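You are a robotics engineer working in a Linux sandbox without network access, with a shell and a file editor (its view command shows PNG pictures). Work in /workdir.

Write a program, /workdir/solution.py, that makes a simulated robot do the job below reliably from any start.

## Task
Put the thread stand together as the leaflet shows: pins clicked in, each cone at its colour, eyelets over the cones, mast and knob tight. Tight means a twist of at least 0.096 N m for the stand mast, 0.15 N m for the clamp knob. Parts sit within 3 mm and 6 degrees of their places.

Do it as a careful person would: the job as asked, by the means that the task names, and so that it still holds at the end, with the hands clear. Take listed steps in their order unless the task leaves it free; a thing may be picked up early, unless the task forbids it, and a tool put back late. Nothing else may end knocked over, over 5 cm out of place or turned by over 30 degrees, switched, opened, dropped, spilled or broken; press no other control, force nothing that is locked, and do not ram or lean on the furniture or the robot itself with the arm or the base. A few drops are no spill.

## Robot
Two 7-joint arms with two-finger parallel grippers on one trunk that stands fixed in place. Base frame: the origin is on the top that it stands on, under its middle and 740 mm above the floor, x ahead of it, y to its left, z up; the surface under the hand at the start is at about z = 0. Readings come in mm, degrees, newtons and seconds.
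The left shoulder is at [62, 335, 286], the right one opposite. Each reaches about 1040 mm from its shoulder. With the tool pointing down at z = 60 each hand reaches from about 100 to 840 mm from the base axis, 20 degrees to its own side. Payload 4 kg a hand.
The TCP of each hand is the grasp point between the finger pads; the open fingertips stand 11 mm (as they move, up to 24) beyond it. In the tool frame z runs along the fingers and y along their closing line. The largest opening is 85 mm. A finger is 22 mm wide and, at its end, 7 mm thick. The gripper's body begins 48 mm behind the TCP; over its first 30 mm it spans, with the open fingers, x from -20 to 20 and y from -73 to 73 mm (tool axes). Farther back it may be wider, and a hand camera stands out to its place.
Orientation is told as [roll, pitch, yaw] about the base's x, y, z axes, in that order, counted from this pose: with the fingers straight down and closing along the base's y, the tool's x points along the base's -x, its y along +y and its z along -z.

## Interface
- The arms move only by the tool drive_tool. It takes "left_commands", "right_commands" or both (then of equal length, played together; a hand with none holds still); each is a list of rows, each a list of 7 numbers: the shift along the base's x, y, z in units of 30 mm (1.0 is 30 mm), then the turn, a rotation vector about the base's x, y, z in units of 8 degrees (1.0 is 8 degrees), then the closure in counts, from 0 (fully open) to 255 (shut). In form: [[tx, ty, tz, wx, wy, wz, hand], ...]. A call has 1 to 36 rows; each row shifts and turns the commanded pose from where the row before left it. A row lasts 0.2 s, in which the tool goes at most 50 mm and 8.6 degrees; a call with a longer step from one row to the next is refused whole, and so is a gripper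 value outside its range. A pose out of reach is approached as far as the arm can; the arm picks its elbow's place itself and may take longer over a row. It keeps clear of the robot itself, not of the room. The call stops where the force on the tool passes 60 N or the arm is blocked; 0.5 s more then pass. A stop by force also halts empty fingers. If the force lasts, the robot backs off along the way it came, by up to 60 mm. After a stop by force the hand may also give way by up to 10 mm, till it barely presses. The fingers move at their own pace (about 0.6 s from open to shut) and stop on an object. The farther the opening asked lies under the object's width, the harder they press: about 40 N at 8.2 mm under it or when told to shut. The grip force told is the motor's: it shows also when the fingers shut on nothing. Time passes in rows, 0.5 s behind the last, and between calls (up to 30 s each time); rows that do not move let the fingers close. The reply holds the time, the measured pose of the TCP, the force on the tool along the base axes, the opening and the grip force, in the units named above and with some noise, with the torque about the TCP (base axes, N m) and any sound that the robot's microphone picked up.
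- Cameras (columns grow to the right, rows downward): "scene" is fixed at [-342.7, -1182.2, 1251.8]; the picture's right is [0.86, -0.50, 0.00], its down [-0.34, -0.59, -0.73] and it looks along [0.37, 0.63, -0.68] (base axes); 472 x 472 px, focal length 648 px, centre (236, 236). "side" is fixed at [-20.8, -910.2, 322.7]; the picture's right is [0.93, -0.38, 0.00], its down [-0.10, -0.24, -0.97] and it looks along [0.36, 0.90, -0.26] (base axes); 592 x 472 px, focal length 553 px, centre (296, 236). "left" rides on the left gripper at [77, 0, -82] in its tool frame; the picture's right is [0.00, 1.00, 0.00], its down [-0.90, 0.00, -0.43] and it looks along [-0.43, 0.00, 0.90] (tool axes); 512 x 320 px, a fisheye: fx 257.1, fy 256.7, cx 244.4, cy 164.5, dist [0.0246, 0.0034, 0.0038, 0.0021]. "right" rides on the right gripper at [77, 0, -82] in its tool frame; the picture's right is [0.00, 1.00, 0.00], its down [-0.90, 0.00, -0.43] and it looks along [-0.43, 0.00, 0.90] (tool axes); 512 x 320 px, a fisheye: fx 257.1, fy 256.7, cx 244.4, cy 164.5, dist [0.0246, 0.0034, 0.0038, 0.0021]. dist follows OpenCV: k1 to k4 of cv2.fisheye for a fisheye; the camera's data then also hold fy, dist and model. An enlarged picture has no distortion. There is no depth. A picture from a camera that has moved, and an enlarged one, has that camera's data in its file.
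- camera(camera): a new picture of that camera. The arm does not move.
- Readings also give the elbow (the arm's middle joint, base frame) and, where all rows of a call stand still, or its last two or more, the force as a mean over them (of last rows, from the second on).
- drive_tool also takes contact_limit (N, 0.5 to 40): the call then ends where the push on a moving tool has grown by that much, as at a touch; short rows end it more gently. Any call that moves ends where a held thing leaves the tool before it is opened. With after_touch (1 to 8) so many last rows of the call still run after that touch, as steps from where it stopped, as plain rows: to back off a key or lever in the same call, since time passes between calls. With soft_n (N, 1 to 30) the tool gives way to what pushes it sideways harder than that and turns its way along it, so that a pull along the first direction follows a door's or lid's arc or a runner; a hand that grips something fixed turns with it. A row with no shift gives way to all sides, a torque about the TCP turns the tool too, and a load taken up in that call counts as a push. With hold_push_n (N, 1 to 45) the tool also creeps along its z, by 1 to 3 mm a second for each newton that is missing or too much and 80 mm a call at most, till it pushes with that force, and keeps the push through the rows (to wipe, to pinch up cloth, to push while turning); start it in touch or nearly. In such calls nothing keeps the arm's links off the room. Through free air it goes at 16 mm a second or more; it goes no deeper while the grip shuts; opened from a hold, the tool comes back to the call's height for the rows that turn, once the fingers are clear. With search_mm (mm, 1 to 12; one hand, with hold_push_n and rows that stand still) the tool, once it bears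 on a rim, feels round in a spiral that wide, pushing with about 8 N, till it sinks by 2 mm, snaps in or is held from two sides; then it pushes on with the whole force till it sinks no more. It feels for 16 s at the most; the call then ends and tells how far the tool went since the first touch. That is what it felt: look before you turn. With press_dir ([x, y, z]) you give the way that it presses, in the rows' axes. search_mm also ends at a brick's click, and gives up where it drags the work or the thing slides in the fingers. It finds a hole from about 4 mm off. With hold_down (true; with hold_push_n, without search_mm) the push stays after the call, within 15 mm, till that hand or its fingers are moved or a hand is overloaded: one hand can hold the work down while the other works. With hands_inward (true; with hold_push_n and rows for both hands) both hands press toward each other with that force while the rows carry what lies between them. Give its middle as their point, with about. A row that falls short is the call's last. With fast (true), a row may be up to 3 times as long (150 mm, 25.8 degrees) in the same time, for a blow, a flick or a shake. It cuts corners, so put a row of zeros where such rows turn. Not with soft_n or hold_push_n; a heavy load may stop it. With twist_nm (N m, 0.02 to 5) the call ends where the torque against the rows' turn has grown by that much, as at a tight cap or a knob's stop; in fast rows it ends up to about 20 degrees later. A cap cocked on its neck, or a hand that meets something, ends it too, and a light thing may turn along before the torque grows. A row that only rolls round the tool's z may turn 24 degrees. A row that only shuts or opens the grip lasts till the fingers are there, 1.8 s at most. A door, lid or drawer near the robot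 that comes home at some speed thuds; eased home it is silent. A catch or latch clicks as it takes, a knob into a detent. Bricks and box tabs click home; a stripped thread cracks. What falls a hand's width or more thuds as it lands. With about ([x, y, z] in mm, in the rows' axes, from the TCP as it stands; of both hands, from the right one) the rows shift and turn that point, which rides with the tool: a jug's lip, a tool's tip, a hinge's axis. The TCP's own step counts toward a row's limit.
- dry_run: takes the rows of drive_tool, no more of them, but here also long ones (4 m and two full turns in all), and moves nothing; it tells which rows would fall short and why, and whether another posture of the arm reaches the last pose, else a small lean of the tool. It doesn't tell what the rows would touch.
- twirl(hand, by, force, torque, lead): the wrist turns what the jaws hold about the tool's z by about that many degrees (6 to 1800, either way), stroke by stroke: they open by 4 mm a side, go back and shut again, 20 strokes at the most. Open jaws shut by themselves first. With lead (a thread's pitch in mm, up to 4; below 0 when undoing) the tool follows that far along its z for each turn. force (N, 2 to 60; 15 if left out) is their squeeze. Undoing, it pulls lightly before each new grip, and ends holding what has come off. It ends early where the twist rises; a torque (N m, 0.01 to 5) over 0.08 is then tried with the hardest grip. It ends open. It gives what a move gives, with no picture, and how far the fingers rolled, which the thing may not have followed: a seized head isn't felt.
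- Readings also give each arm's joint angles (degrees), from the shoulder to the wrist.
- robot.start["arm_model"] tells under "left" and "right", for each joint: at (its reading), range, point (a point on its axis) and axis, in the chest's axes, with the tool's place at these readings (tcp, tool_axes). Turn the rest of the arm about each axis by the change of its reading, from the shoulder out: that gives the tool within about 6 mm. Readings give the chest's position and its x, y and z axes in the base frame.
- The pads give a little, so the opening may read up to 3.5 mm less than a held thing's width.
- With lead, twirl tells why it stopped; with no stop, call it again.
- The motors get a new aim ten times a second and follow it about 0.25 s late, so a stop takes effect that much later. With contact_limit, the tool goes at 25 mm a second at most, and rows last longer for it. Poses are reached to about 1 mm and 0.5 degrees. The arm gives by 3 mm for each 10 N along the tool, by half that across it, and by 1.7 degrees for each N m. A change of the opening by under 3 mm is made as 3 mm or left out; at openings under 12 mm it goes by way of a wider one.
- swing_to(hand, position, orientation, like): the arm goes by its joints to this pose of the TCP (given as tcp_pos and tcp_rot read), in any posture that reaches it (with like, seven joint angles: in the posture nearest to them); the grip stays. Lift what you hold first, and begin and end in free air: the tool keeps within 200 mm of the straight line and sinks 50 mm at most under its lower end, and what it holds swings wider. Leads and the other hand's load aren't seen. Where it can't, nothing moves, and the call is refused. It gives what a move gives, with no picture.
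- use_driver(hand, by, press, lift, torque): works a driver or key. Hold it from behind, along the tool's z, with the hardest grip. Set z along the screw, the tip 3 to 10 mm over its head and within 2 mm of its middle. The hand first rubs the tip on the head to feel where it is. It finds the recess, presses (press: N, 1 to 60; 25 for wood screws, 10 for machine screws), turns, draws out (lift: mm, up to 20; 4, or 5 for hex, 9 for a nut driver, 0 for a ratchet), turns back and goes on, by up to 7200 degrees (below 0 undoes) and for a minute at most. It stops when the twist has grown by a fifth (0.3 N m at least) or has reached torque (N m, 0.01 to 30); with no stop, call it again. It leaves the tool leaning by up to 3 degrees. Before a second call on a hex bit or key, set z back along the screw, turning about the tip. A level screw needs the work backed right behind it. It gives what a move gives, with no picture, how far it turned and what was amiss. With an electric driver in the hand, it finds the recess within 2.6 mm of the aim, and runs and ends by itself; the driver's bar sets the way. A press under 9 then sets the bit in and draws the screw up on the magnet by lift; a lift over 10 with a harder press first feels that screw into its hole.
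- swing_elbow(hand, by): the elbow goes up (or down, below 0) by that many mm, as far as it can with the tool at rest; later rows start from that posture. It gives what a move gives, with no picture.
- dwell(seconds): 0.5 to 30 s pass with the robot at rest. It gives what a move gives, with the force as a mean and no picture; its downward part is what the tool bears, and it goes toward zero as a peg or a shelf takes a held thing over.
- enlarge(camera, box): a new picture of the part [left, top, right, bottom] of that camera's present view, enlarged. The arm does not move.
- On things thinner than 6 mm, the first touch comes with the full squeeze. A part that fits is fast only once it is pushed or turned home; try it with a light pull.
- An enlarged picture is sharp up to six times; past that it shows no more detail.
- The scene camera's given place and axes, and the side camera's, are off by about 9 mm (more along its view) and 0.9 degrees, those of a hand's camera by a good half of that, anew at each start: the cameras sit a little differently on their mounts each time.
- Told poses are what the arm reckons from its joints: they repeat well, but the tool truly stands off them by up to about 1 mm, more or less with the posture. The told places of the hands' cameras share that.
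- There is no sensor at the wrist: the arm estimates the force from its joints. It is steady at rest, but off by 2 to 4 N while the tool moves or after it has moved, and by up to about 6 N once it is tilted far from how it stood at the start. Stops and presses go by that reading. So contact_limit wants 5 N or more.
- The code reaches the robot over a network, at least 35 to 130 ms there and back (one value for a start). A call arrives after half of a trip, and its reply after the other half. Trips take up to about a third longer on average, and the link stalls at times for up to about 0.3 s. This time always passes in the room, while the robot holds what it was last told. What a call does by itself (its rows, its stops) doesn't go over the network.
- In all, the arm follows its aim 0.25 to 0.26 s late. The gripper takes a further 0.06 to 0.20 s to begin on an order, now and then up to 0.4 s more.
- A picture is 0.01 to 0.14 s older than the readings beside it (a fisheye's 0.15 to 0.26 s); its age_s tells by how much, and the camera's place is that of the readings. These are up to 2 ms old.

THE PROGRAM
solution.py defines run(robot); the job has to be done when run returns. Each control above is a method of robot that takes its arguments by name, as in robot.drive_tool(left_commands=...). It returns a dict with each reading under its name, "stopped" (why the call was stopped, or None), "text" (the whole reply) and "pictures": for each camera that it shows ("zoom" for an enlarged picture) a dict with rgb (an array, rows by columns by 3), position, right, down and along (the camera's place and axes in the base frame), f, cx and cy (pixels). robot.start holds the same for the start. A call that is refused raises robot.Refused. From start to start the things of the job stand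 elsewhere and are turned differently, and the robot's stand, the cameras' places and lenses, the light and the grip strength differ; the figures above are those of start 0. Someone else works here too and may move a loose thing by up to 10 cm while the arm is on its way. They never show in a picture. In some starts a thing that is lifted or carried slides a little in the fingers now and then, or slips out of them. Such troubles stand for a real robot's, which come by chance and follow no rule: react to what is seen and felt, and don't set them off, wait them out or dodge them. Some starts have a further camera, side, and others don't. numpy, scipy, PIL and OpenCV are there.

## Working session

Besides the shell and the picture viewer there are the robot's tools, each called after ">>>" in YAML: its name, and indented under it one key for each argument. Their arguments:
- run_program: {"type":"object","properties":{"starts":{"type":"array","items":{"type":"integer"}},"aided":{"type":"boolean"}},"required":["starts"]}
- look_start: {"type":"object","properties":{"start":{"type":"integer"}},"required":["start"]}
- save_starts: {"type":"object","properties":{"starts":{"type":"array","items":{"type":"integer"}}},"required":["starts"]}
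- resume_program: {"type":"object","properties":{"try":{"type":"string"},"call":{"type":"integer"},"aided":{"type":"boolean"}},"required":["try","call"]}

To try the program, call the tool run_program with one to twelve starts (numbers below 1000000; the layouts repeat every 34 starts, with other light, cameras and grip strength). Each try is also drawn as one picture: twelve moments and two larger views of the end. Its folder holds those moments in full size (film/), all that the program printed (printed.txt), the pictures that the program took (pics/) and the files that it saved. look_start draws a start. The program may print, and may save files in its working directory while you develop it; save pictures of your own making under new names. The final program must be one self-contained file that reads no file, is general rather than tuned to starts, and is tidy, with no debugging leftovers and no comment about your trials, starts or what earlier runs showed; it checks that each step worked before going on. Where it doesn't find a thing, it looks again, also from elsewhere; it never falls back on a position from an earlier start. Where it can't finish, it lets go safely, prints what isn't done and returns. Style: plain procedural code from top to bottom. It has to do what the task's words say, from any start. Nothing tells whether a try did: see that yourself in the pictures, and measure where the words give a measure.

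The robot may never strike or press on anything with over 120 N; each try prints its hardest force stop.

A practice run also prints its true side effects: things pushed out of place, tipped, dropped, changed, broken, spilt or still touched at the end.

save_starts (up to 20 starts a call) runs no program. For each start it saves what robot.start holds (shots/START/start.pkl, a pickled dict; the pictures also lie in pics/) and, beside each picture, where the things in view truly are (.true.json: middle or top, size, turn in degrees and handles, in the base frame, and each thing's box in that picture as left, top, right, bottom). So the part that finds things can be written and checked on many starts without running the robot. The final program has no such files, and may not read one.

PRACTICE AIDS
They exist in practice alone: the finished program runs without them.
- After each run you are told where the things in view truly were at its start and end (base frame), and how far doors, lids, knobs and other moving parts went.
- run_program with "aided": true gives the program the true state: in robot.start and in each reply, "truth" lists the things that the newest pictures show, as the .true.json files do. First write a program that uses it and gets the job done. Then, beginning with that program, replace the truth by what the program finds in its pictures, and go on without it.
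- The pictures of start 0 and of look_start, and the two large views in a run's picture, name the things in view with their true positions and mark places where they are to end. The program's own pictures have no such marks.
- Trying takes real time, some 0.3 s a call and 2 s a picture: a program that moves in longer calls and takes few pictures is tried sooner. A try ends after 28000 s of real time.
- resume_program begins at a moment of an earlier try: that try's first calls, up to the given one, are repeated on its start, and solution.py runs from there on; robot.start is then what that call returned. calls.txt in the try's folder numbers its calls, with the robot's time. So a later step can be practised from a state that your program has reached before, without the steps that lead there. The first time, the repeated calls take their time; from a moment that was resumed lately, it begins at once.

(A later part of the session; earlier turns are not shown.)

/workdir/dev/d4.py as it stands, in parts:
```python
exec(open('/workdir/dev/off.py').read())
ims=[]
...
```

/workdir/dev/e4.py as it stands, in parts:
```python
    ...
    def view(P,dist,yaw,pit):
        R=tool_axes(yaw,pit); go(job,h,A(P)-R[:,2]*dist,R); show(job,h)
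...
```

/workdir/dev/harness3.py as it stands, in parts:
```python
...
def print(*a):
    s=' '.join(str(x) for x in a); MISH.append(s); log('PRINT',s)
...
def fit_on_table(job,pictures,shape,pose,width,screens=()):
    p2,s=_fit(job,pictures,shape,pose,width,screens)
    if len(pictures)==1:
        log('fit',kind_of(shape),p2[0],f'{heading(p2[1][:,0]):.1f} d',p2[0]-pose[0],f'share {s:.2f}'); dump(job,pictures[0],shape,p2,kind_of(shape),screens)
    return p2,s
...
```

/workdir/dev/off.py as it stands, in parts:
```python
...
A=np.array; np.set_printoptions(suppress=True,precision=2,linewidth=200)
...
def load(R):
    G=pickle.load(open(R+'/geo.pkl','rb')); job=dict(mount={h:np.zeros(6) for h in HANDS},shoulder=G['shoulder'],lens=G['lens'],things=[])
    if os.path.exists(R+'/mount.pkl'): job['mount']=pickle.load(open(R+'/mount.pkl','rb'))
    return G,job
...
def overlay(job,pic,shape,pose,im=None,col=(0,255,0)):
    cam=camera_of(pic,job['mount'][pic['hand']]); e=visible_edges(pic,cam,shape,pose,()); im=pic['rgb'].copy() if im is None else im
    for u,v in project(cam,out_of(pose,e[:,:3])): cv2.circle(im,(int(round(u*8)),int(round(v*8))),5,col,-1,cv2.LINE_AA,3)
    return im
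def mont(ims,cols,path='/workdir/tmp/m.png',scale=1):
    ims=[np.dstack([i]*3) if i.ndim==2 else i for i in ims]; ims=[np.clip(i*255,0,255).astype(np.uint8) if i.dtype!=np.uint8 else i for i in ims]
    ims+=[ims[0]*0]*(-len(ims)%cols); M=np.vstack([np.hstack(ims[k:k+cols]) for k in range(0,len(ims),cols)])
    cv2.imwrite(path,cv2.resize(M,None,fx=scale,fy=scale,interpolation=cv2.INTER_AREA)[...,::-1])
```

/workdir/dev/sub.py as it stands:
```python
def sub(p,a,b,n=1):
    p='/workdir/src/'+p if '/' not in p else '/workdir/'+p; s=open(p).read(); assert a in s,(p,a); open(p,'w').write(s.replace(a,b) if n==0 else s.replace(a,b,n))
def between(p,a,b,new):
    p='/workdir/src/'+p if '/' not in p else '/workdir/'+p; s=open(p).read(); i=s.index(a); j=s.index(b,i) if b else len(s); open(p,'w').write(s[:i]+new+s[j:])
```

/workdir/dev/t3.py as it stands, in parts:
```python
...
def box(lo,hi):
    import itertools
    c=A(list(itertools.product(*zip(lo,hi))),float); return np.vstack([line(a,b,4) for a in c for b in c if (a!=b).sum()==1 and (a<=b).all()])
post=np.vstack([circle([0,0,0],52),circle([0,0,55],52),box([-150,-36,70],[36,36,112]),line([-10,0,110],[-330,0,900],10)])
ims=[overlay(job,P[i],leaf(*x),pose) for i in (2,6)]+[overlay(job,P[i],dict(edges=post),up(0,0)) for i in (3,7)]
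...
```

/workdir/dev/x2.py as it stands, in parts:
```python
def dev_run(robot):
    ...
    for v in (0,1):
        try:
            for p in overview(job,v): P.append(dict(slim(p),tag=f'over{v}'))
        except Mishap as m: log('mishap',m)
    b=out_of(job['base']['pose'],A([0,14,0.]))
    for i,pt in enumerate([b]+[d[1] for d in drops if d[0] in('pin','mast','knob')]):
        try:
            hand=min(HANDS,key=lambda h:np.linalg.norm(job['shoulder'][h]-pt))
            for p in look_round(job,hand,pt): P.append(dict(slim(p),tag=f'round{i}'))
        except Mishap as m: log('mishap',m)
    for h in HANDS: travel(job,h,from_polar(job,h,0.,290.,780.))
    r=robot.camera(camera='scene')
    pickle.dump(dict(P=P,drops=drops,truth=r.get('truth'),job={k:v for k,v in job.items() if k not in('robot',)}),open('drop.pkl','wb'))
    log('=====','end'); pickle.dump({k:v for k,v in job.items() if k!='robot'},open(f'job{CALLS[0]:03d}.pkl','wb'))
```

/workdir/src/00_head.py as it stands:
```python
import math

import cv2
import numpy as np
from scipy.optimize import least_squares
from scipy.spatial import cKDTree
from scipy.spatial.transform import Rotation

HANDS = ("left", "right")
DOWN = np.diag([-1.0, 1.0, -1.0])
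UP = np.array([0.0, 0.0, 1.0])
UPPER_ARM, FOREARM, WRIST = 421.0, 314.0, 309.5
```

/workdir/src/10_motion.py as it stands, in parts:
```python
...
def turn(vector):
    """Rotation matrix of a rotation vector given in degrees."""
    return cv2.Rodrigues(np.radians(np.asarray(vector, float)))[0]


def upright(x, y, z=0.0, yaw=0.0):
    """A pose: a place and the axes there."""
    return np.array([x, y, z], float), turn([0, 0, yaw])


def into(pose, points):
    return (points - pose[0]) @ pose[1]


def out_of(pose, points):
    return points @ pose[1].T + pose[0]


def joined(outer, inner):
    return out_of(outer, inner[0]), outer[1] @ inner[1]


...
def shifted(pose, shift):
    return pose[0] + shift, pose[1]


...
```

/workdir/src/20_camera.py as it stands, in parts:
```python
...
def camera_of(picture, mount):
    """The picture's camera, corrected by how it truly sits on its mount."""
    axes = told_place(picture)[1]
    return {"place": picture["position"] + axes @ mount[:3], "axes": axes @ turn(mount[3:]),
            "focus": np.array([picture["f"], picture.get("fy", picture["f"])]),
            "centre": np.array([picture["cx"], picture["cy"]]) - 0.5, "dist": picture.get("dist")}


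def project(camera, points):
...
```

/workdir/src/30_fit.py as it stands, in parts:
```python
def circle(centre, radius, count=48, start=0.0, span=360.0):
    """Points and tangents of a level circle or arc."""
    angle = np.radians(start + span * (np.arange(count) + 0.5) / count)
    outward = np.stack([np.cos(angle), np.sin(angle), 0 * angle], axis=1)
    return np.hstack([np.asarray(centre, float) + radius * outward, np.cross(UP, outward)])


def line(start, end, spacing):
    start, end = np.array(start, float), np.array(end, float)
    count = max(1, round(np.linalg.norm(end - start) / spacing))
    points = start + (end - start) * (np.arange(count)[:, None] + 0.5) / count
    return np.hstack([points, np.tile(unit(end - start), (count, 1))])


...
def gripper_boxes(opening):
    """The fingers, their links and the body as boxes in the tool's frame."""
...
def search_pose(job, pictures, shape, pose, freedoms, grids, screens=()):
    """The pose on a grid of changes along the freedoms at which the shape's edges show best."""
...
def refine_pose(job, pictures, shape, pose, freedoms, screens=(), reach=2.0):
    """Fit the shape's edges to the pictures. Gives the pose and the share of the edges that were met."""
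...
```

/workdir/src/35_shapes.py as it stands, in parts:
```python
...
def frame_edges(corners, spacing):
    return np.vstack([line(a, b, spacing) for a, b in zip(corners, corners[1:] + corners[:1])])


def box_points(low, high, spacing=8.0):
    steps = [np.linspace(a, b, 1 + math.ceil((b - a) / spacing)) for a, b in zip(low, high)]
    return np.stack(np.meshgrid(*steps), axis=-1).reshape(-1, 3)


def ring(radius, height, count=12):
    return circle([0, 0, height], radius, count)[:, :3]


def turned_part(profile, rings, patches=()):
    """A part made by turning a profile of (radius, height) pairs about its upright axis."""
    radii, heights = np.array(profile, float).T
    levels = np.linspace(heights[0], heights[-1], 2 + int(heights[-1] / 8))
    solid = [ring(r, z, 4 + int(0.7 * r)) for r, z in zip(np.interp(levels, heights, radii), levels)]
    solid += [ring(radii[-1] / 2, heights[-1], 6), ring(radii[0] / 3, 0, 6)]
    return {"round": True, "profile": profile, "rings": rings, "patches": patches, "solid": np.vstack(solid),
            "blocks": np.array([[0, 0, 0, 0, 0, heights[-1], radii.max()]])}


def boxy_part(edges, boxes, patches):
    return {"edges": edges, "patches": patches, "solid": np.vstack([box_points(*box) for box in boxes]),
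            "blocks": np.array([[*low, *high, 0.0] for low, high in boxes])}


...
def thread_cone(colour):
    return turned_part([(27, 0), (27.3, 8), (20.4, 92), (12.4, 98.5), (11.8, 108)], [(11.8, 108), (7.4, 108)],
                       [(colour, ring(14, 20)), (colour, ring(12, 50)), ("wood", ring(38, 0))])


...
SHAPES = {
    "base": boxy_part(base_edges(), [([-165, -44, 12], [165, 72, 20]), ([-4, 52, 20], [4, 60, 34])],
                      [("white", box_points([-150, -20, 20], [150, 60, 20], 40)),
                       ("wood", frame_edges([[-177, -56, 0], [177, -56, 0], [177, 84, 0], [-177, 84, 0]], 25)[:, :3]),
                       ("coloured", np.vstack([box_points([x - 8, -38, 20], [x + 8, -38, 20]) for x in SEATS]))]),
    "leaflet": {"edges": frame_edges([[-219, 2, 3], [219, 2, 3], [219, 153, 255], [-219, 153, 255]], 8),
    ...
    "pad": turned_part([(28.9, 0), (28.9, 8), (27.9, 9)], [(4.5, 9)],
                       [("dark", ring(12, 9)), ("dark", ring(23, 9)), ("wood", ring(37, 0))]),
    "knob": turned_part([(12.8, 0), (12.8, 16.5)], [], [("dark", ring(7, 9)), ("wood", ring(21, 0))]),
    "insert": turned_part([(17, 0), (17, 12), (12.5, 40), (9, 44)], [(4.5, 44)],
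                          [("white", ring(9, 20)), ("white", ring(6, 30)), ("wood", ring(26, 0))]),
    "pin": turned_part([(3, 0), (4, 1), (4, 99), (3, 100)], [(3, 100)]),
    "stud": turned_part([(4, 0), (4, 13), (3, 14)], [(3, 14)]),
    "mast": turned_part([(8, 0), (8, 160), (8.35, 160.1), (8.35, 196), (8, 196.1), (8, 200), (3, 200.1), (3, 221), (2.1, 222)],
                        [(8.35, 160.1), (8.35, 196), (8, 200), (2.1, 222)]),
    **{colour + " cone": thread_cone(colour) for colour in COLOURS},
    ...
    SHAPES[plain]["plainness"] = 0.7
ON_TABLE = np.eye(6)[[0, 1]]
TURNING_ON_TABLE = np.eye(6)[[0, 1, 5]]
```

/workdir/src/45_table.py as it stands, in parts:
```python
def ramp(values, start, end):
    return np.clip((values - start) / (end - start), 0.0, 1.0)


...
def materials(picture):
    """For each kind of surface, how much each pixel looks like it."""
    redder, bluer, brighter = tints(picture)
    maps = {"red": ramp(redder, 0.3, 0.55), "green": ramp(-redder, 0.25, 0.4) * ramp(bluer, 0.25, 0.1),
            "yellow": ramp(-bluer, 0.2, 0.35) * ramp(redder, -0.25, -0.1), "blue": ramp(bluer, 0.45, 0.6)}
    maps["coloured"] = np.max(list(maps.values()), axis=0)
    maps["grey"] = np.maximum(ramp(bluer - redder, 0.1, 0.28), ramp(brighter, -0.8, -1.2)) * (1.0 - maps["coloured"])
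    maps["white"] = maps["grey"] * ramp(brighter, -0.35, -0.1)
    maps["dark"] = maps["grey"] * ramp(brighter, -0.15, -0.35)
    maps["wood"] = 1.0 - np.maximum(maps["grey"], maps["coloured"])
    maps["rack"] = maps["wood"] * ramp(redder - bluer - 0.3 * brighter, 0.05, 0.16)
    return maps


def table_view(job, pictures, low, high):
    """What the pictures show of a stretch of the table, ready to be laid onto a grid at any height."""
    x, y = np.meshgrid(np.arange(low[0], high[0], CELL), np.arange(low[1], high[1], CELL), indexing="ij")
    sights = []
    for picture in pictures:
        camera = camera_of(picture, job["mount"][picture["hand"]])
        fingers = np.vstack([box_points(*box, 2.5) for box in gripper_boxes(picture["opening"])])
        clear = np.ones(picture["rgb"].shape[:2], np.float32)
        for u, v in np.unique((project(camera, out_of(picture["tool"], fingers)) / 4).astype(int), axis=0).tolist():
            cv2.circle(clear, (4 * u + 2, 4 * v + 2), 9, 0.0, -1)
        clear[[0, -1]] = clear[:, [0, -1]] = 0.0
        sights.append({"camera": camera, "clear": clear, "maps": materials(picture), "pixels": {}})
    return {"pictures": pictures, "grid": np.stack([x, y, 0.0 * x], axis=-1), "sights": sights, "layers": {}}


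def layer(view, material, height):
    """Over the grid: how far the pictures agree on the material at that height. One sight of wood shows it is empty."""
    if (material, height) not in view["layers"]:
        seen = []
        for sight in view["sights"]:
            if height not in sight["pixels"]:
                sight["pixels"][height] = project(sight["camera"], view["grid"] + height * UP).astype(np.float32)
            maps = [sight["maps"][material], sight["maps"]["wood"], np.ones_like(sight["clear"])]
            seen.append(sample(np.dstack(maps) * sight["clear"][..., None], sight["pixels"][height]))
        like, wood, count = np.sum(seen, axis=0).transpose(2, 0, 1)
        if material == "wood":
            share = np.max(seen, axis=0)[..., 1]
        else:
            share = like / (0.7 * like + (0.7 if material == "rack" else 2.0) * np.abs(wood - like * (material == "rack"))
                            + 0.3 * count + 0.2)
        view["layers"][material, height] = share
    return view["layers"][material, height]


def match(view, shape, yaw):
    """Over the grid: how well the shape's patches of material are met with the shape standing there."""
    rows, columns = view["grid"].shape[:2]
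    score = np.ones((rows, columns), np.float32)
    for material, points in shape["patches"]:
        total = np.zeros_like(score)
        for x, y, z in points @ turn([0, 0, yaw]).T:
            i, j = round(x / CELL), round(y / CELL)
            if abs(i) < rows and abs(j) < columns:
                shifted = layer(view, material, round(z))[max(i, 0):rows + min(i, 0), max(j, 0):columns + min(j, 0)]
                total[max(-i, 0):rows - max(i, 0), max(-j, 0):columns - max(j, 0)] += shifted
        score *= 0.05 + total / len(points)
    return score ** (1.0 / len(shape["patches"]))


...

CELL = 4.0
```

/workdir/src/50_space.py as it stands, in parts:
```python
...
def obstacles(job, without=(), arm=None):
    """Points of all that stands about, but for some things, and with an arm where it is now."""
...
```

View /workdir/tmp/m.png

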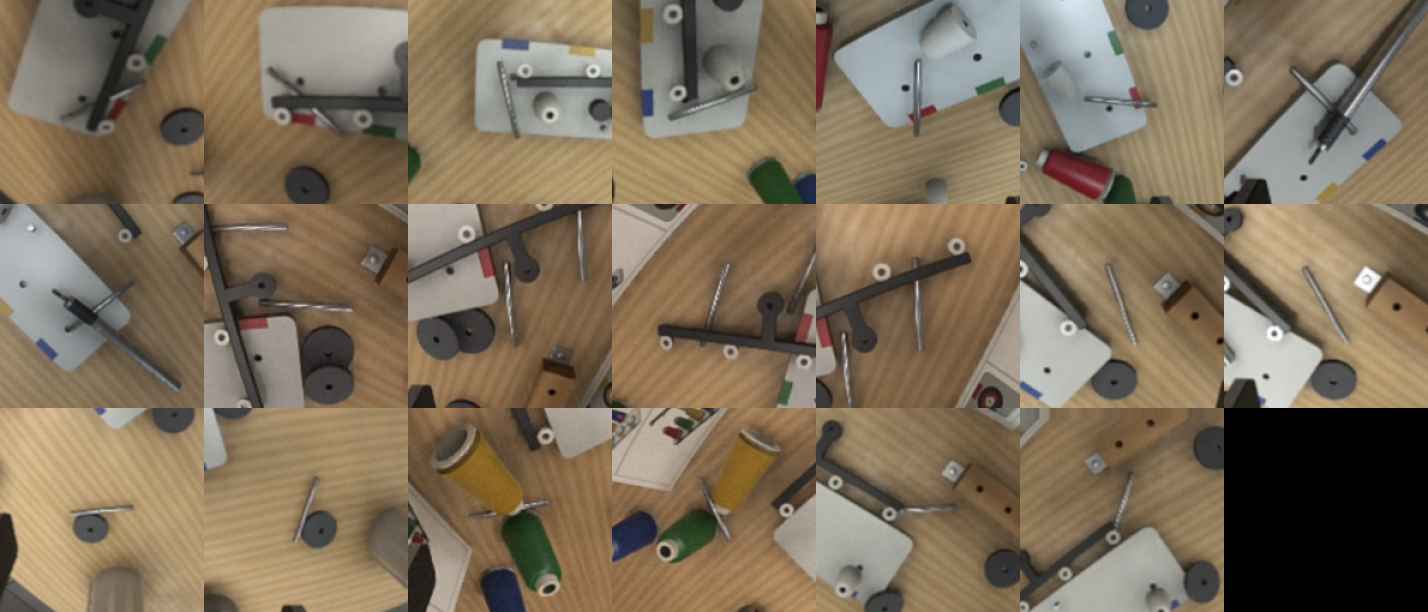

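```bash
cd /workdir && cp -r src src_ctx4 && cat > dev/l1.py <<'E'
exec(open('/workdir/dev/off.py').read())
import collections
R=collections.defaultdict(list)
for f in sorted(glob.glob('/workdir/runs/024_start*/left*.pkl')):
    D=pickle.load(open(f,'rb')); pic=D['pic']; job={'mount':D['mount']}; k=D['kind']; n=f.split('_')[1].replace('/left',':')[5:-4]
    p,s=fit_on_table(job,[pic],SHAPES[k],D['pose'],3.0,D['screens']); d=p[0]-D['pose'][0]
    q=shifted(D['pose'],A([14,9,0.])); _,s2=fit_on_table(job,[pic],SHAPES[k],q,3.0,D['screens'])
    R[k.split()[-1]].append((s,np.hypot(*d[:2]),s2))
    if s<.6 or np.hypot(*d[:2])>2.2: print(k,n,d,'%.2f'%s)
for k,v in R.items():
    a=A(v); print(k,len(a),'share',np.percentile(a[:,0],[0,10,50]),'d',np.percentile(a[:,1],[50,90,100]),'false',np.percentile(a[:,2],[50,90,100]))
E
python3 dev/l1.py
```

```text
pin 1:097 [-0.85  1.15  0.  ] 0.53
pin 1:126 [0.33 2.25 0.  ] 0.54
pin 1:159 [-0.59  0.45  0.  ] 0.48
pin 10:127 [0.77 2.44 0.  ] 0.39
pin 11:158 [-1.53  1.4   0.  ] 0.55
bar 11:681 [-3.59  1.38  0.  ] 0.42
knob 11:754 [-3.17  0.57  0.  ] 0.78
pin 12:125 [1.12 1.2  0.  ] 0.46
bar 12:587 [ 2.95 -0.16  0.  ] 0.58
pin 13:131 [0.35 2.67 0.  ] 0.70
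pin 13:161 [0.89 0.58 0.  ] 0.58
pin 3:121 [-0.01 -0.88  0.  ] 0.58
bar 3:618 [ 3.56 -0.12  0.  ] 0.51
bar 4:575 [-0.87 -0.29  0.  ] 0.51
pad 6:264 [-1.95 -3.07  0.  ] 0.12
pad 6:347 [-1.36 -1.41  0.  ] 0.12
insert 6:418 [ 2.97 -1.86  0.  ] 0.48
insert 6:479 [1.51 2.76 0.  ] 0.34
pin 7:129 [1.6  2.18 0.  ] 0.55
bar 7:657 [-1.87  0.12  0.  ] 0.58
pin 8:094 [0.14 1.9  0.  ] 0.48
pin 8:129 [1.23 2.19 0.  ] 0.69
pin 8:161 [-1.02  0.19  0.  ] 0.54
bar 8:582 [3.58 0.04 0.  ] 0.49
pin 40 share [0.39 0.52 0.66] d [1.27 2.3  2.7 ] false [0.14 0.17 0.2 ]
pad 35 share [0.12 0.89 0.95] d [0.59 1.13 3.64] false [0.06 0.11 0.37]
insert 32 share [0.34 0.94 1.  ] d [0.99 1.48 3.5 ] false [0.12 0.23 0.35]
cone 29 share [0.77 0.83 0.91] d [1.23 1.79 2.15] false [0.09 0.15 0.17]
mast 6 share [0.71 0.71 0.78] d [0.98 1.27 1.33] false [0.24 0.28 0.29]
bar 6 share [0.42 0.46 0.51] d [3.26 3.71 3.85] false [0.33 0.37 0.4 ]
knob 5 share [0.76 0.76 0.78] d [1.93 2.76 3.22] false [0.09 0.36 0.46]
```

```bash
cd /workdir && cat > /tmp/e1.py <<'E'
import sys; sys.path.insert(0,'/workdir/dev')
from sub import *
# shapes
between('35_shapes.py','def turned_part(','def boxy_part(','''def turned_part(profile, rings, patches=(), tilts=()):
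    """A part made by turning a profile of (radius, height) pairs about its upright axis, and the tilts it can rest at."""
    radii, heights = np.array(profile, float).T
    levels = np.linspace(heights[0], heights[-1], 2 + int(heights[-1] / 8))
    solid = [ring(r, z, 4 + 2 * int(0.35 * r)) for r, z in zip(np.interp(levels, heights, radii), levels)]
    solid += [ring(radii[-1] / 2, heights[-1], 6), ring(radii[0] / 3, 0, 6)]
    return {"round": True, "profile": profile, "rings": rings, "patches": patches, "tilts": tilts, "solid": np.vstack(solid),
            "blocks": np.array([[0, 0, 0, 0, 0, heights[-1], radii.max()]])}


''')
sub('35_shapes.py','''    return {"edges": edges, "patches": patches, "solid"''','''    return {"edges": edges, "patches": patches, "tilts": (0,), "solid"''')
sub('35_shapes.py','''("wood", ring(38, 0))])''','''("wood", ring(38, 0))], (0, 95, 80))


def steel(length):
    return [(material, line([0, 0, 4], [0, 0, length - 4], length / 14)[:, :3]) for material in ("grey", "dark")]''')
sub('35_shapes.py','''("wood", ring(37, 0))]),''','''("wood", ring(37, 0))], (0, 20)),''')
sub('35_shapes.py','''("wood", ring(21, 0))]),''','''("wood", ring(21, 0))], (0, 90)),''')
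sub('35_shapes.py','''("wood", ring(26, 0))]),''','''("wood", ring(26, 0))], (0, 99, 180)),''')
sub('35_shapes.py','''(3, 100)], [(3, 100)]),''','''(3, 100)], [(3, 100)], steel(100), (90, 78)),''')
sub('35_shapes.py','''    "stud": turned_part([(4, 0), (4, 13), (3, 14)], [(3, 14)]),
''','')
sub('35_shapes.py','''(8, 200), (2.1, 222)]),''','''(8, 200), (2.1, 222)], steel(200), (90, 83, 97)),''')
sub('35_shapes.py','''ON_TABLE = np.eye(6)[[0, 1]]
TURNING_ON_TABLE = np.eye(6)[[0, 1, 5]]''','''ON_TABLE = np.eye(6)[[0, 1]]
TURNING_ON_TABLE = np.eye(6)[[0, 1, 5]]
BASE_TOP = 20.0''')
# table
sub('45_table.py','''    maps["rack"] =''','''    maps["bare"] = maps["wood"] + maps["white"]
    maps["rack"] =''')
sub('45_table.py','''        if material == "wood":
            share = np.max(seen, axis=0)[..., 1]''','''        if material in ("wood", "bare"):
            share = np.max(seen, axis=0)[..., 0]''')
between('45_table.py','def match(','CELL = 4.0','''def match(view, patches, yaw):
    """Over the grid: how well a shape's patches of material are met with the shape resting there."""
    rows, columns = view["grid"].shape[:2]
    score = np.ones((rows, columns), np.float32)
    for material, points in patches:
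        total = np.zeros_like(score)
        for x, y, z in points @ turn([0, 0, yaw]).T:
            i, j = round(x / CELL), round(y / CELL)
            if abs(i) < rows and abs(j) < columns:
                moved = layer(view, material, 2 * round(z / 2))[max(i, 0):rows + min(i, 0), max(j, 0):columns + min(j, 0)]
                total[max(-i, 0):rows - max(i, 0), max(-j, 0):columns - max(j, 0)] += moved
        score *= 0.05 + total / len(points)
    return score ** (1.0 / len(patches))


def stance(shape, tilt, floor):
    """A shape's pose when it rests at a tilt with its middle over the origin, and the patches that it shows then."""
    if tilt == 0 and floor == 0:
        return upright(0, 0), shape["patches"]
    solid = shape["solid"] @ turn([0, tilt, 0]).T
    low, high = solid.min(axis=0), solid.max(axis=0)
    pose = (np.r_[-(low + high)[:2] / 2.0, floor - low[2]], turn([0, tilt, 0]))
    x, y = (high - low)[:2] / 2.0 + 9.0
    border = frame_edges([[-x, -y, floor], [x, -y, floor], [x, y, floor], [-x, y, floor]], 20)[:, :3]
    return pose, [(material, out_of(pose, points)) for material, points in shape["patches"] if material != "wood"] + [("bare", border)]


def floor_under(job, points):
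    """The height of what a thing would rest on at the points: the base's top or the table."""
    beside = np.abs(into(job["base"]["pose"], points) - [0.0, 14.0, 0.0]) - [165.0, 58.0, np.inf]
    return BASE_TOP * (beside.max(axis=-1) < 0.0)


def free_cells(job, view, shape, taken, floor):
    """The cells of the grid at which a shape could rest on this floor, away from the points already taken."""
    grid, taken = view["grid"], taken[(taken[:, 2] > floor) & (taken[:, 2] < floor + 60.0)]
    free = (floor_under(job, grid) > 0.0 if floor else np.ones(grid.shape[:2])).astype(np.uint8)
    for i, j in np.unique(np.round((taken[:, :2] - grid[0, 0, :2]) / CELL).astype(int), axis=0).tolist():
        cv2.circle(free, (j, i), min(3, round(shape["solid"][:, 0].max() / CELL)), 0, -1)
    return free


def likely_places(view, patches, yaws, free):
    """The few poses on free cells at which the patches are best met, with their scores."""
    scores = np.array([match(view, patches, yaw) for yaw in yaws])
    best, places = scores.max(axis=0), []
    for _ in range(4):
        i, j = np.unravel_index((best * free).argmax(), best.shape)
        places.append(((view["grid"][i, j], turn([0, 0, yaws[scores[:, i, j].argmax()]])), float(best[i, j] * free[i, j])))
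        cv2.circle(free, (int(j), int(i)), 6, 0, -1)
    return [(pose, score) for pose, score in places if score > max(0.7 * places[0][1], 0.1)]


def fit_on_table(job, pictures, shape, pose, width, screens=()):
    """Seek the shape's edges within a width round a pose and fit them. Gives the pose and the share of edges met."""
    turning = "round" not in shape or abs(pose[1][2, 2]) < 0.99
    freedoms, shifts = TURNING_ON_TABLE if turning else ON_TABLE, np.linspace(-width, width, 13 if turning else 21)
    pose = search_pose(job, pictures, shape, pose, freedoms, [shifts, shifts, shifts[::2] / 3.0][:len(freedoms)], screens)
    return refine_pose(job, pictures, shape, pose, freedoms, screens, 0.3 + width / 5.0)


def fit_freely(job, pictures, shape, pose, width, screens=()):
    """The same, but where that leaves many edges unmet, the shape may also lean or lie higher."""
    level = fit_on_table(job, pictures, shape, pose, width, screens)
    free = level
    for reach in (7.0, 4.0) if level[1] < 0.85 else ():
        free = refine_pose(job, pictures, shape, free[0], np.eye(6), screens, reach)
    return free if free[1] > level[1] + 0.12 else level


def spot(job, view, kind, taken, fallen=False):
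    """Where a thing of this kind stands or, if it may have fallen, lies. Gives the pose and how sure that is (0 to 1)."""
    shape, found = SHAPES[kind], [(None, 0.0)]
    for tilt, floor in itertools.product(shape["tilts"], (0.0, BASE_TOP)) if fallen else [(0, 0.0)]:
        resting, patches = stance(shape, tilt, floor)
        yaws = [0.0] if "round" in shape and tilt % 180 == 0 else np.arange(-180.0, 180.0, 3.0)
        for place, score in likely_places(view, patches, yaws, free_cells(job, view, shape, taken, floor)):
            for end_over_end in (0.0, 180.0) if tilt % 180 else (0.0,):
                pose = joined(place, joined(upright(0, 0, 0, end_over_end), resting))
                pose, share = (fit_freely if fallen else fit_on_table)(job, view["pictures"], shape, pose, 15.0 if "cone" in kind else 9.0)
                found.append((pose, score * share / shape.get("plainness", 1.0)))
    return max(found, key=lambda entry: entry[1])


''')
sub('00_head.py','import math\n','import itertools\nimport math\n')
E
python3 /tmp/e1.py && cat > dev/d5.py <<'E'
exec(open('/workdir/dev/off.py').read())
TN={'pad':'felt pad','insert':'cone insert','bar':'guide bar','cone':'thread cone','pin':'spool pin','mast':'mast','knob':'knob'}
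ims=[]
for s in (14,17,18,19,20):
    D=pickle.load(open(f'/workdir/runs/025_start{s}/drop.pkl','rb')); job=D['job']; tags=sorted({p['tag'] for p in D['P'] if p['tag'].startswith('round')})
    pts=[out_of(job['base']['pose'],A([0,14,0.]))]+[d[1] for d in D['drops'] if d[0] in('pin','mast','knob')]; kinds=[None]+[d[0] for d in D['drops'] if d[0] in('pin','mast','knob')]
    for tag in tags:
        i=int(tag[5:]); P=[p for p in D['P'] if p['tag']==tag]; v=table_view(job,P,pts[i]-220,pts[i]+220)
        for k in [kinds[i]] if i else ['insert','pad','bar']:
            t0=time.time(); pose,sure=spot(job,v,k,obstacles(job),True)
            if pose is None: print(s,k,None); continue
            c=out_of(pose,A([0,0,SHAPES[k]['blocks'][0,5]/2]) if k!='bar' else A([0,-25.75,5])); T=[t for t in D['truth'] if TN[k] in t['name']]
            t=min(T,key=lambda t:np.linalg.norm(t['centre']-c)) if T else None
            print(s,len(ims),k,c.round(),'tilt %.0f sure %.2f'%(np.degrees(np.arccos(pose[1][2,2])),sure),t and ((c-t['centre']).round(),t['tilt']),'%.0fs'%(time.time()-t0))
            p=min(P,key=lambda p:np.linalg.norm((project(camera_of(p,job['mount'][p['hand']]),c)-[244,130])*[1,1.5])); u,w=project(camera_of(p,job['mount'][p['hand']]),c)
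            ims.append(cv2.getRectSubPix(overlay(job,p,SHAPES[k],pose),(170,170),(float(np.clip(u,0,511)),float(np.clip(w,0,319)))))
mont(ims,8,scale=1.1)
E
python3 dev/d5.py
```

```text
14 0 insert [172. 185.  22.] tilt 0 sure 0.85 (array([-1.,  0.,  0.]), 0) 3s
14 1 pad [ 387. -204.    4.] tilt 0 sure 0.99 (array([ 0.,  0., -0.]), 0) 3s
14 2 bar [225. -33.  26.] tilt 8 sure 1.23 (array([-0., -0., -3.]), 3) 2s
14 3 pin [ 178. -123.   23.] tilt 90 sure 0.62 (array([ 9., -6., -1.]), 90) 7s
14 4 knob [232.   1.  28.] tilt 0 sure 0.95 None 2s
14 5 pin [299.   6.  13.] tilt 78 sure 0.78 (array([-19., -67., -11.]), 90) 7s
14 6 mast [ 322. -344.    6.] tilt 91 sure 0.64 None 13s
17 7 insert [495. 128.  22.] tilt 180 sure 0.69 (array([-3., -2.,  7.]), 99) 5s
17 8 pad [206.  78.  -1.] tilt 2 sure 0.98 (array([-1.,  1., -6.]), 180) 2s
17 9 bar [478.  88.   5.] tilt 0 sure 1.26 (array([ 1., -1.,  0.]), 0) 1s
17 10 pin [291. 175.  23.] tilt 90 sure 0.73 (array([ 1.,  0., -1.]), 90) 6s
17 11 pin [331. -89.  37.] tilt 96 sure 0.86 (array([-20., -21.,  13.]), 90) 8s
17 12 mast [ 336. -119.   21.] tilt 83 sure 0.69 None 18s
18 13 insert [149. -64.  15.] tilt 99 sure 0.57 (array([-116.,  -90.,  -27.]), 0) 5s
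18 14 pad [ 351. -199.    6.] tilt 14 sure 0.79 (array([ 2., -3., -5.]), 14) 3s
18 15 bar [407. -64.  20.] tilt 7 sure 1.05 (array([ 1., -0., -1.]), 7) 2s
18 16 pin [ 342. -109.   23.] tilt 90 sure 0.72 (array([-77.,  24.,  19.]), 90) 7s
18 17 knob [422. -83.  17.] tilt 5 sure 0.82 None 3s
18 18 pin [ 334. -118.   24.] tilt 95 sure 0.80 (array([-85.,  15.,  20.]), 90) 8s
18 19 mast [130. -24.   8.] tilt 90 sure 0.54 None 17s
19 20 insert [145.  44.  15.] tilt 99 sure 0.59 (array([-2., -8., -0.]), 99) 5s
19 21 pad [ 316. -114.    4.] tilt 3 sure 0.75 (array([-0., -1., -1.]), 0) 3s
19 22 bar [398.  90.  12.] tilt 11 sure 1.22 (array([ 1., -1., -0.]), 12) 1s
19 23 pin [293.  55.  23.] tilt 90 sure 0.70 (array([-102.,  108.,   19.]), 90) 7s
19 24 knob [ 510. -172.   12.] tilt 90 sure 1.00 None 2s
19 25 pin [305.  50.  33.] tilt 78 sure 0.76 (array([-90., 103.,  29.]), 90) 7s
19 26 mast [328. 106.  28.] tilt 90 sure 0.70 None 17s
20 27 insert [252. 175.  22.] tilt 99 sure 0.63 (array([-26., 125., -13.]), 99) 5s
20 28 pad [ 236. -151.   14.] tilt 29 sure 0.97 (array([ 0., -2., -4.]), 28) 1s
20 29 bar [384.  34.  11.] tilt 11 sure 1.24 (array([ 1., -1., -1.]), 11) 1s
20 30 pin [356. 115.  18.] tilt 85 sure 0.67 (array([ -65., -118.,   14.]), 90) 7s
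20 31 pin [547. -38.  21.] tilt 64 sure 0.75 (array([169.,  76.,  17.]), 90) 8s
20 32 mast [ 292. -143.   18.] tilt 97 sure 0.24 None 19s
```

View /workdir/tmp/m.png

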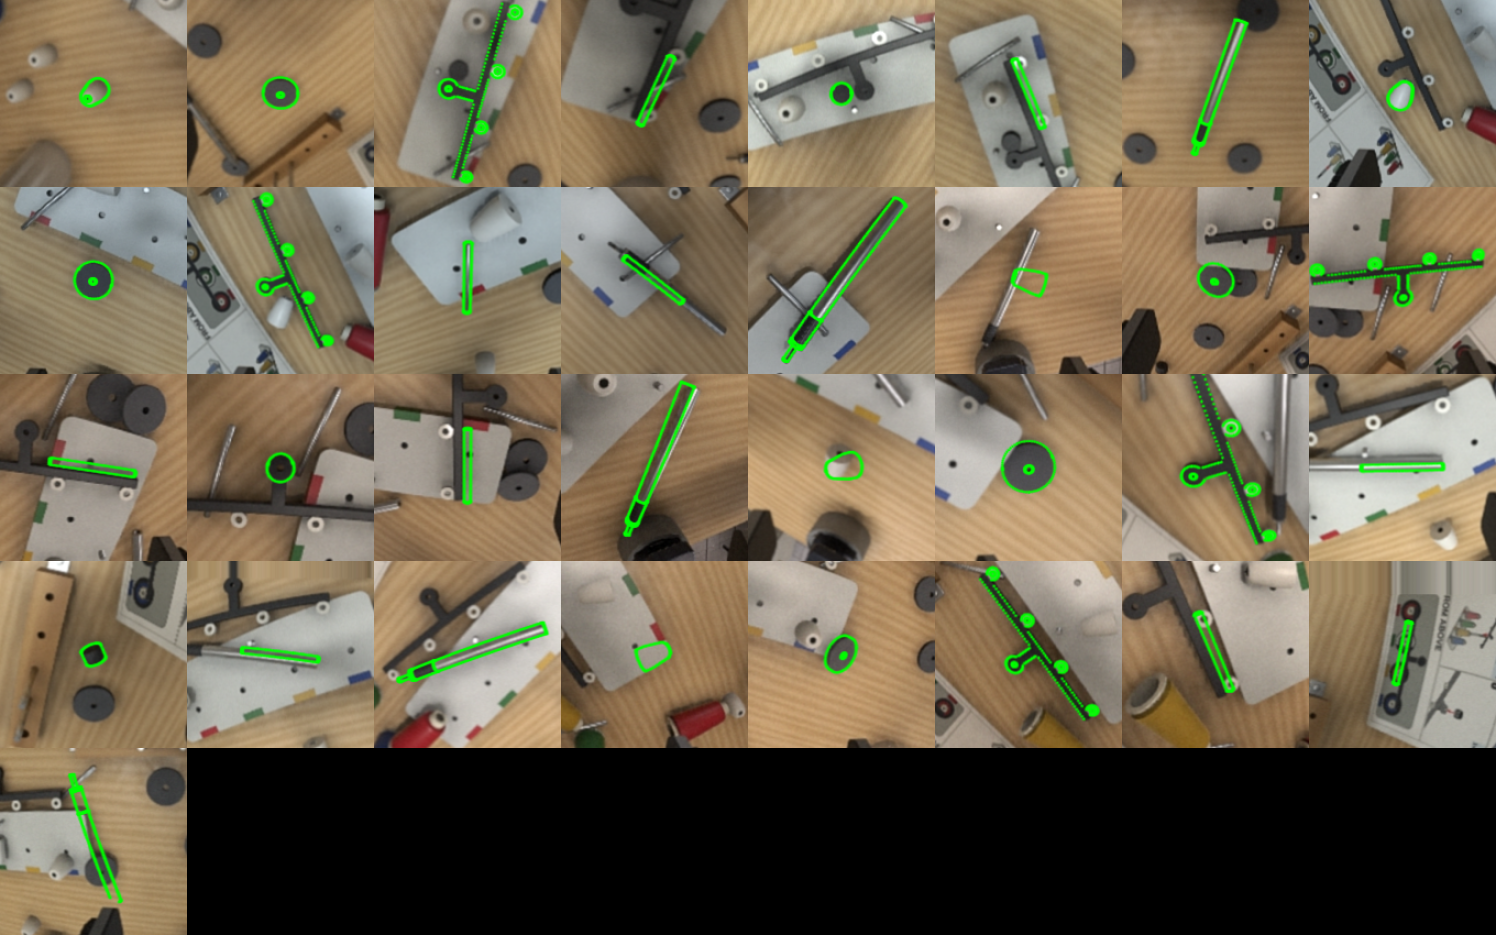

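```bash
cd /workdir && cat > /tmp/e2.py <<'E'
import sys; sys.path.insert(0,'/workdir/dev')
from sub import *
sub('45_table.py','''    maps["bare"] =''','''    size = int(0.18 * picture["f"])
    maps["shaded"] = maps["grey"] * ramp(cv2.morphologyEx(brighter, cv2.MORPH_BLACKHAT, np.ones((size, size), np.uint8)), 0.04, 0.14)
    maps["bare"] =''')
between('45_table.py','def table_view(','def layer(','''def table_view(job, pictures, low, high, known=np.zeros((0, 3))):
    """What the pictures show of a stretch of the table, but for the fingers and some known points, to be laid onto a grid."""
    x, y = np.meshgrid(np.arange(low[0], high[0], CELL), np.arange(low[1], high[1], CELL), indexing="ij")
    sights = []
    for picture in pictures:
        camera = camera_of(picture, job["mount"][picture["hand"]])
        fingers = out_of(picture["tool"], np.vstack([box_points(*box, 4.0) for box in gripper_boxes(picture["opening"])]))
        clear = np.ones(picture["rgb"].shape[:2], np.float32)
        for points, margin in ((fingers, 3.5), (known, 6.0)):
            points = points[(points - camera["place"]) @ camera["axes"][:, 2] > 10.0]
            radii = margin * picture["f"] / np.linalg.norm(points - camera["place"], axis=1)
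            for u, v, radius in np.c_[project(camera, points), radii].round().astype(int).tolist():
                cv2.circle(clear, (u, v), radius, 0.0, -1)
        clear[[0, -1]] = clear[:, [0, -1]] = 0.0
        sights.append({"camera": camera, "clear": clear, "maps": materials(picture), "pixels": {}})
    return {"pictures": pictures, "grid": np.stack([x, y, 0.0 * x], axis=-1), "sights": sights, "layers": {}}


''')
sub('45_table.py','''    return pose, [(material, out_of(pose, points)) for material, points in shape["patches"] if material != "wood"] + [("bare", border)]''',
'''    patches = [("shaded" if floor and material == "white" else material, out_of(pose, points)) for material, points in shape["patches"]]
    return pose, [patch for patch in patches if patch[0] != "wood"] + [("bare", border)]''')
sub('45_table.py','''    return free if free[1] > level[1] + 0.12 else level''','''    sunk = min(0.0, out_of(free[0], shape["solid"])[:, 2].min())
    return max(level, (shifted(free[0], -sunk * UP), 0.85 * free[1]), key=lambda entry: entry[1])''')
sub('45_table.py','''if level[1] < 0.85 else ()''','''if level[1] < 0.8 else ()''')
E
python3 /tmp/e2.py && cat > dev/d5.py <<'E'
exec(open('/workdir/dev/off.py').read())
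TN={'pad':'felt pad','insert':'cone insert','bar':'guide bar','cone':'thread cone','pin':'spool pin','mast':'mast','knob':'knob'}
ims=[]
for s in map(int,sys.argv[1:]):
    D=pickle.load(open(f'/workdir/runs/025_start{s}/drop.pkl','rb')); job=D['job']; tags=sorted({p['tag'] for p in D['P'] if p['tag'].startswith('round')})
    pts=[out_of(job['base']['pose'],A([0,14,0.]))]+[d[1] for d in D['drops'] if d[0] in('pin','mast','knob')]; kinds=[None]+[d[0] for d in D['drops'] if d[0] in('pin','mast','knob')]
    lost=sorted([t for t in job['things'] if t['on'] is None and t['pose'] is not None],key=lambda t:['bar','cone','pad','mast','knob','insert','pin'].index(t['kind'].split()[-1]))
    for th in lost:
        k=th['kind']; k0=k.split()[-1]; at=th['pose'][0]; i=min(map(lambda t:int(t[5:]),tags),key=lambda i:np.linalg.norm((pts[i]-at)[:2]))
        far=np.linalg.norm((pts[i]-at)[:2])>130 or k0=='cone'
        P=[p for p in D['P'] if (p['tag'].startswith('over') if far else p['tag']==f'round{i}')]; t0=time.time(); R=500 if far else 260
        v=table_view(job,P,at-R,at+R,obstacles(job,[job['base']])); pose,sure=spot(job,v,k,obstacles(job),True)
        if pose is None: print(s,k,None); continue
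        if sure>.4: th.update(pose=pose,on='table')
        c=out_of(pose,A([0,0,SHAPES[k]['blocks'][0,5]/2]) if k!='bar' else A([0,-25.75,5])); T=[t for t in D['truth'] if TN[k0] in t['name']]
        t=min(T,key=lambda t:np.linalg.norm(t['centre']-c)) if T else None
        print(s,len(ims),k0,'far'*int(far),c.round(),'tilt %.0f sure %.2f'%(np.degrees(np.arccos(np.clip(pose[1][2,2],-1,1))),sure),t and f"{(c-t['centre']).round()} {t['tilt']}",'%.0fs'%(time.time()-t0))
        p=min(P,key=lambda p:np.linalg.norm((project(camera_of(p,job['mount'][p['hand']]),c)-[244,130])*[1,1.5])); u,w=project(camera_of(p,job['mount'][p['hand']]),c)
        if k0 in('pin','insert','mast'): ims.append(cv2.getRectSubPix(overlay(job,p,SHAPES[k],pose),(150,150),(float(np.clip(u,0,511)),float(np.clip(w,0,319)))))
mont(ims,9,scale=1.1,path=f'/workdir/tmp/m{sys.argv[1]}.png')
E
(python3 dev/d5.py 14 17 18 > /tmp/a.txt & python3 dev/d5.py 19 20 > /tmp/b.txt; wait; cat /tmp/a.txt /tmp/b.txt); python3 -c "
import cv2,numpy as np;cv2.imwrite('/workdir/tmp/m.png',np.vstack([cv2.imread('/workdir/tmp/m14.png'),cv2.imread('/workdir/tmp/m19.png')]))"
```

```text
14 0 bar  [226. -33.  28.] tilt 3 sure 1.03 [ 1.  0. -1.] 3 2s
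14 0 cone far [755. 409.  23.] tilt 95 sure 0.63 [ 1.  4. -1.] 95 50s
14 0 cone far [530. 276.  23.] tilt 95 sure 0.64 [ 7.  8. -1.] 95 53s
14 0 pad  [ 234. -209.    4.] tilt 0 sure 1.00 [-2.  0. -0.] 0 3s
14 0 pad  [ 387. -203.    4.] tilt 0 sure 0.98 [-0.  1. -0.] 0 3s
14 0 mast  [ 324. -342.   18.] tilt 97 sure 0.62 None 16s
14 1 knob  [232.   1.  28.] tilt 0 sure 0.89 None 3s
14 1 insert  [172. 185.  22.] tilt 0 sure 0.94 [-1.  0.  0.] 0 4s
14 2 insert  [282.  45.  42.] tilt 0 sure 0.80 [1. 0. 0.] 0 6s
14 3 pin  [315.  73.  23.] tilt 90 sure 0.65 [-3. -0. -1.] 90 7s
14 4 pin  [ 163. -105.   33.] tilt 78 sure 0.37 [-6. 12.  9.] 90 7s
17 5 bar far [478.  89.   5.] tilt 0 sure 1.10 [1. 0. 0.] 0 7s
17 5 cone far [379. 213.  23.] tilt 95 sure 0.40 [-14. -31.  -1.] 95 43s
17 5 cone far [340. 420.  23.] tilt 95 sure 0.81 [ 0.  1. -1.] 95 49s
17 5 pad  [208.  78.   4.] tilt 0 sure 0.92 [ 1.  1. -0.] 180 3s
17 5 pad  [206.  78.   5.] tilt 1 sure 0.50 [-1.  1.  0.] 180 3s
17 5 mast  [ 336. -119.   21.] tilt 83 sure 0.69 None 18s
17 6 knob  [ 207. -221.    8.] tilt 0 sure 1.02 None 2s
17 6 insert  [499. 131.  23.] tilt 171 sure 0.66 [1. 1. 8.] 99 4s
17 7 insert far [360. 107.  35.] tilt 99 sure 0.59 [11. -7. -0.] 99 27s
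17 8 pin  [291. 175.  23.] tilt 90 sure 0.73 [ 1.  0. -1.] 90 7s
17 9 pin  [352. -70.   3.] tilt 90 sure 0.43 [  1.  -2. -21.] 90 8s
18 10 bar  [407. -65.  13.] tilt 6 sure 0.80 [ 1. -1. -8.] 7 2s
18 10 cone far [534. 421.  23.] tilt 95 sure 0.77 [-0. -0. -1.] 95 35s
18 10 cone far [410. 295.  23.] tilt 95 sure 0.83 [-1. -0. -1.] 95 48s
18 10 pad  [ 351. -195.   14.] tilt 20 sure 0.78 [2. 1. 3.] 14 3s
18 10 pad  [ 385. -175.   14.] tilt 20 sure 0.58 [2. 3. 9.] 0 2s
18 10 mast  [128. -29.   8.] tilt 90 sure 0.56 None 19s
18 11 knob  [273.  21.  32.] tilt 90 sure 0.62 None 2s
18 11 insert  [371. 212.  15.] tilt 97 sure 0.84 [-0.  2.  0.] 99 4s
18 12 insert  [180.  94.  35.] tilt 99 sure 0.52 [-37.   8.  -0.] 99 4s
18 13 pin  [ 420. -133.    3.] tilt 90 sure 0.56 [ 1.  0. -1.] 90 6s
18 14 pin  [228.  99.  23.] tilt 90 sure 0.42 [-236.  134.   19.] 90 6s
19 0 bar  [397.  89.  12.] tilt 13 sure 0.98 [ 0. -2. -0.] 12 2s
19 0 cone far [302. 259.  43.] tilt 79 sure 0.56 [ 0.  9. -0.] 80 51s
19 0 cone far [370. 438.  36.] tilt 80 sure 0.43 [-4. -7. 12.] 95 49s
19 0 pad  [ 315. -110.   14.] tilt 20 sure 0.88 [-1.  3.  9.] 0 2s
19 0 pad far [ 531. -248.    4.] tilt 0 sure 1.00 [-0. -0. -0.] 0 17s
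19 0 mast  [329. 107.  27.] tilt 93 sure 0.57 None 21s
19 1 knob  [ 510. -172.   12.] tilt 90 sure 1.00 None 2s
19 1 insert  [148.  51.  15.] tilt 99 sure 0.76 [ 1. -1. -0.] 99 5s
19 2 insert  [293. 202.  35.] tilt 99 sure 0.56 [161. -45.  13.] 0 5s
19 3 pin  [396. -54.   3.] tilt 90 sure 0.55 [ 1. -1. -1.] 90 7s
19 4 pin  [242. -26.  23.] tilt 90 sure 0.35 [-153.   27.   19.] 90 8s
20 5 bar  [384.  34.  11.] tilt 11 sure 1.04 [ 1. -1. -1.] 11 1s
20 5 cone far [234. 326.  23.] tilt 95 sure 0.81 [-1. -1. -1.] 95 50s
20 5 cone far [426. 165.  23.] tilt 95 sure 0.80 [ 0. -2. -1.] 95 51s
20 5 pad  [ 236. -149.   14.] tilt 20 sure 0.79 [-0. -0. -4.] 28 2s
20 5 pad far [ 528. -305.    4.] tilt 0 sure 0.98 [ 2.  0. -0.] 0 16s
20 5 mast  [309. -93.  38.] tilt 97 sure 0.23 None 17s
20 6 insert  [253. -85.  42.] tilt 0 sure 0.91 [1. 0. 0.] 0 4s
20 7 insert  [ 366. -110.   15.] tilt 99 sure 0.47 [114. -25. -27.] 0 5s
20 8 pin  [291.  58.  33.] tilt 78 sure 0.30 [-87. 172.  29.] 90 8s
20 9 pin  [296.  29.  33.] tilt 78 sure 0.31 [-82. 143.  29.] 90 7s
```

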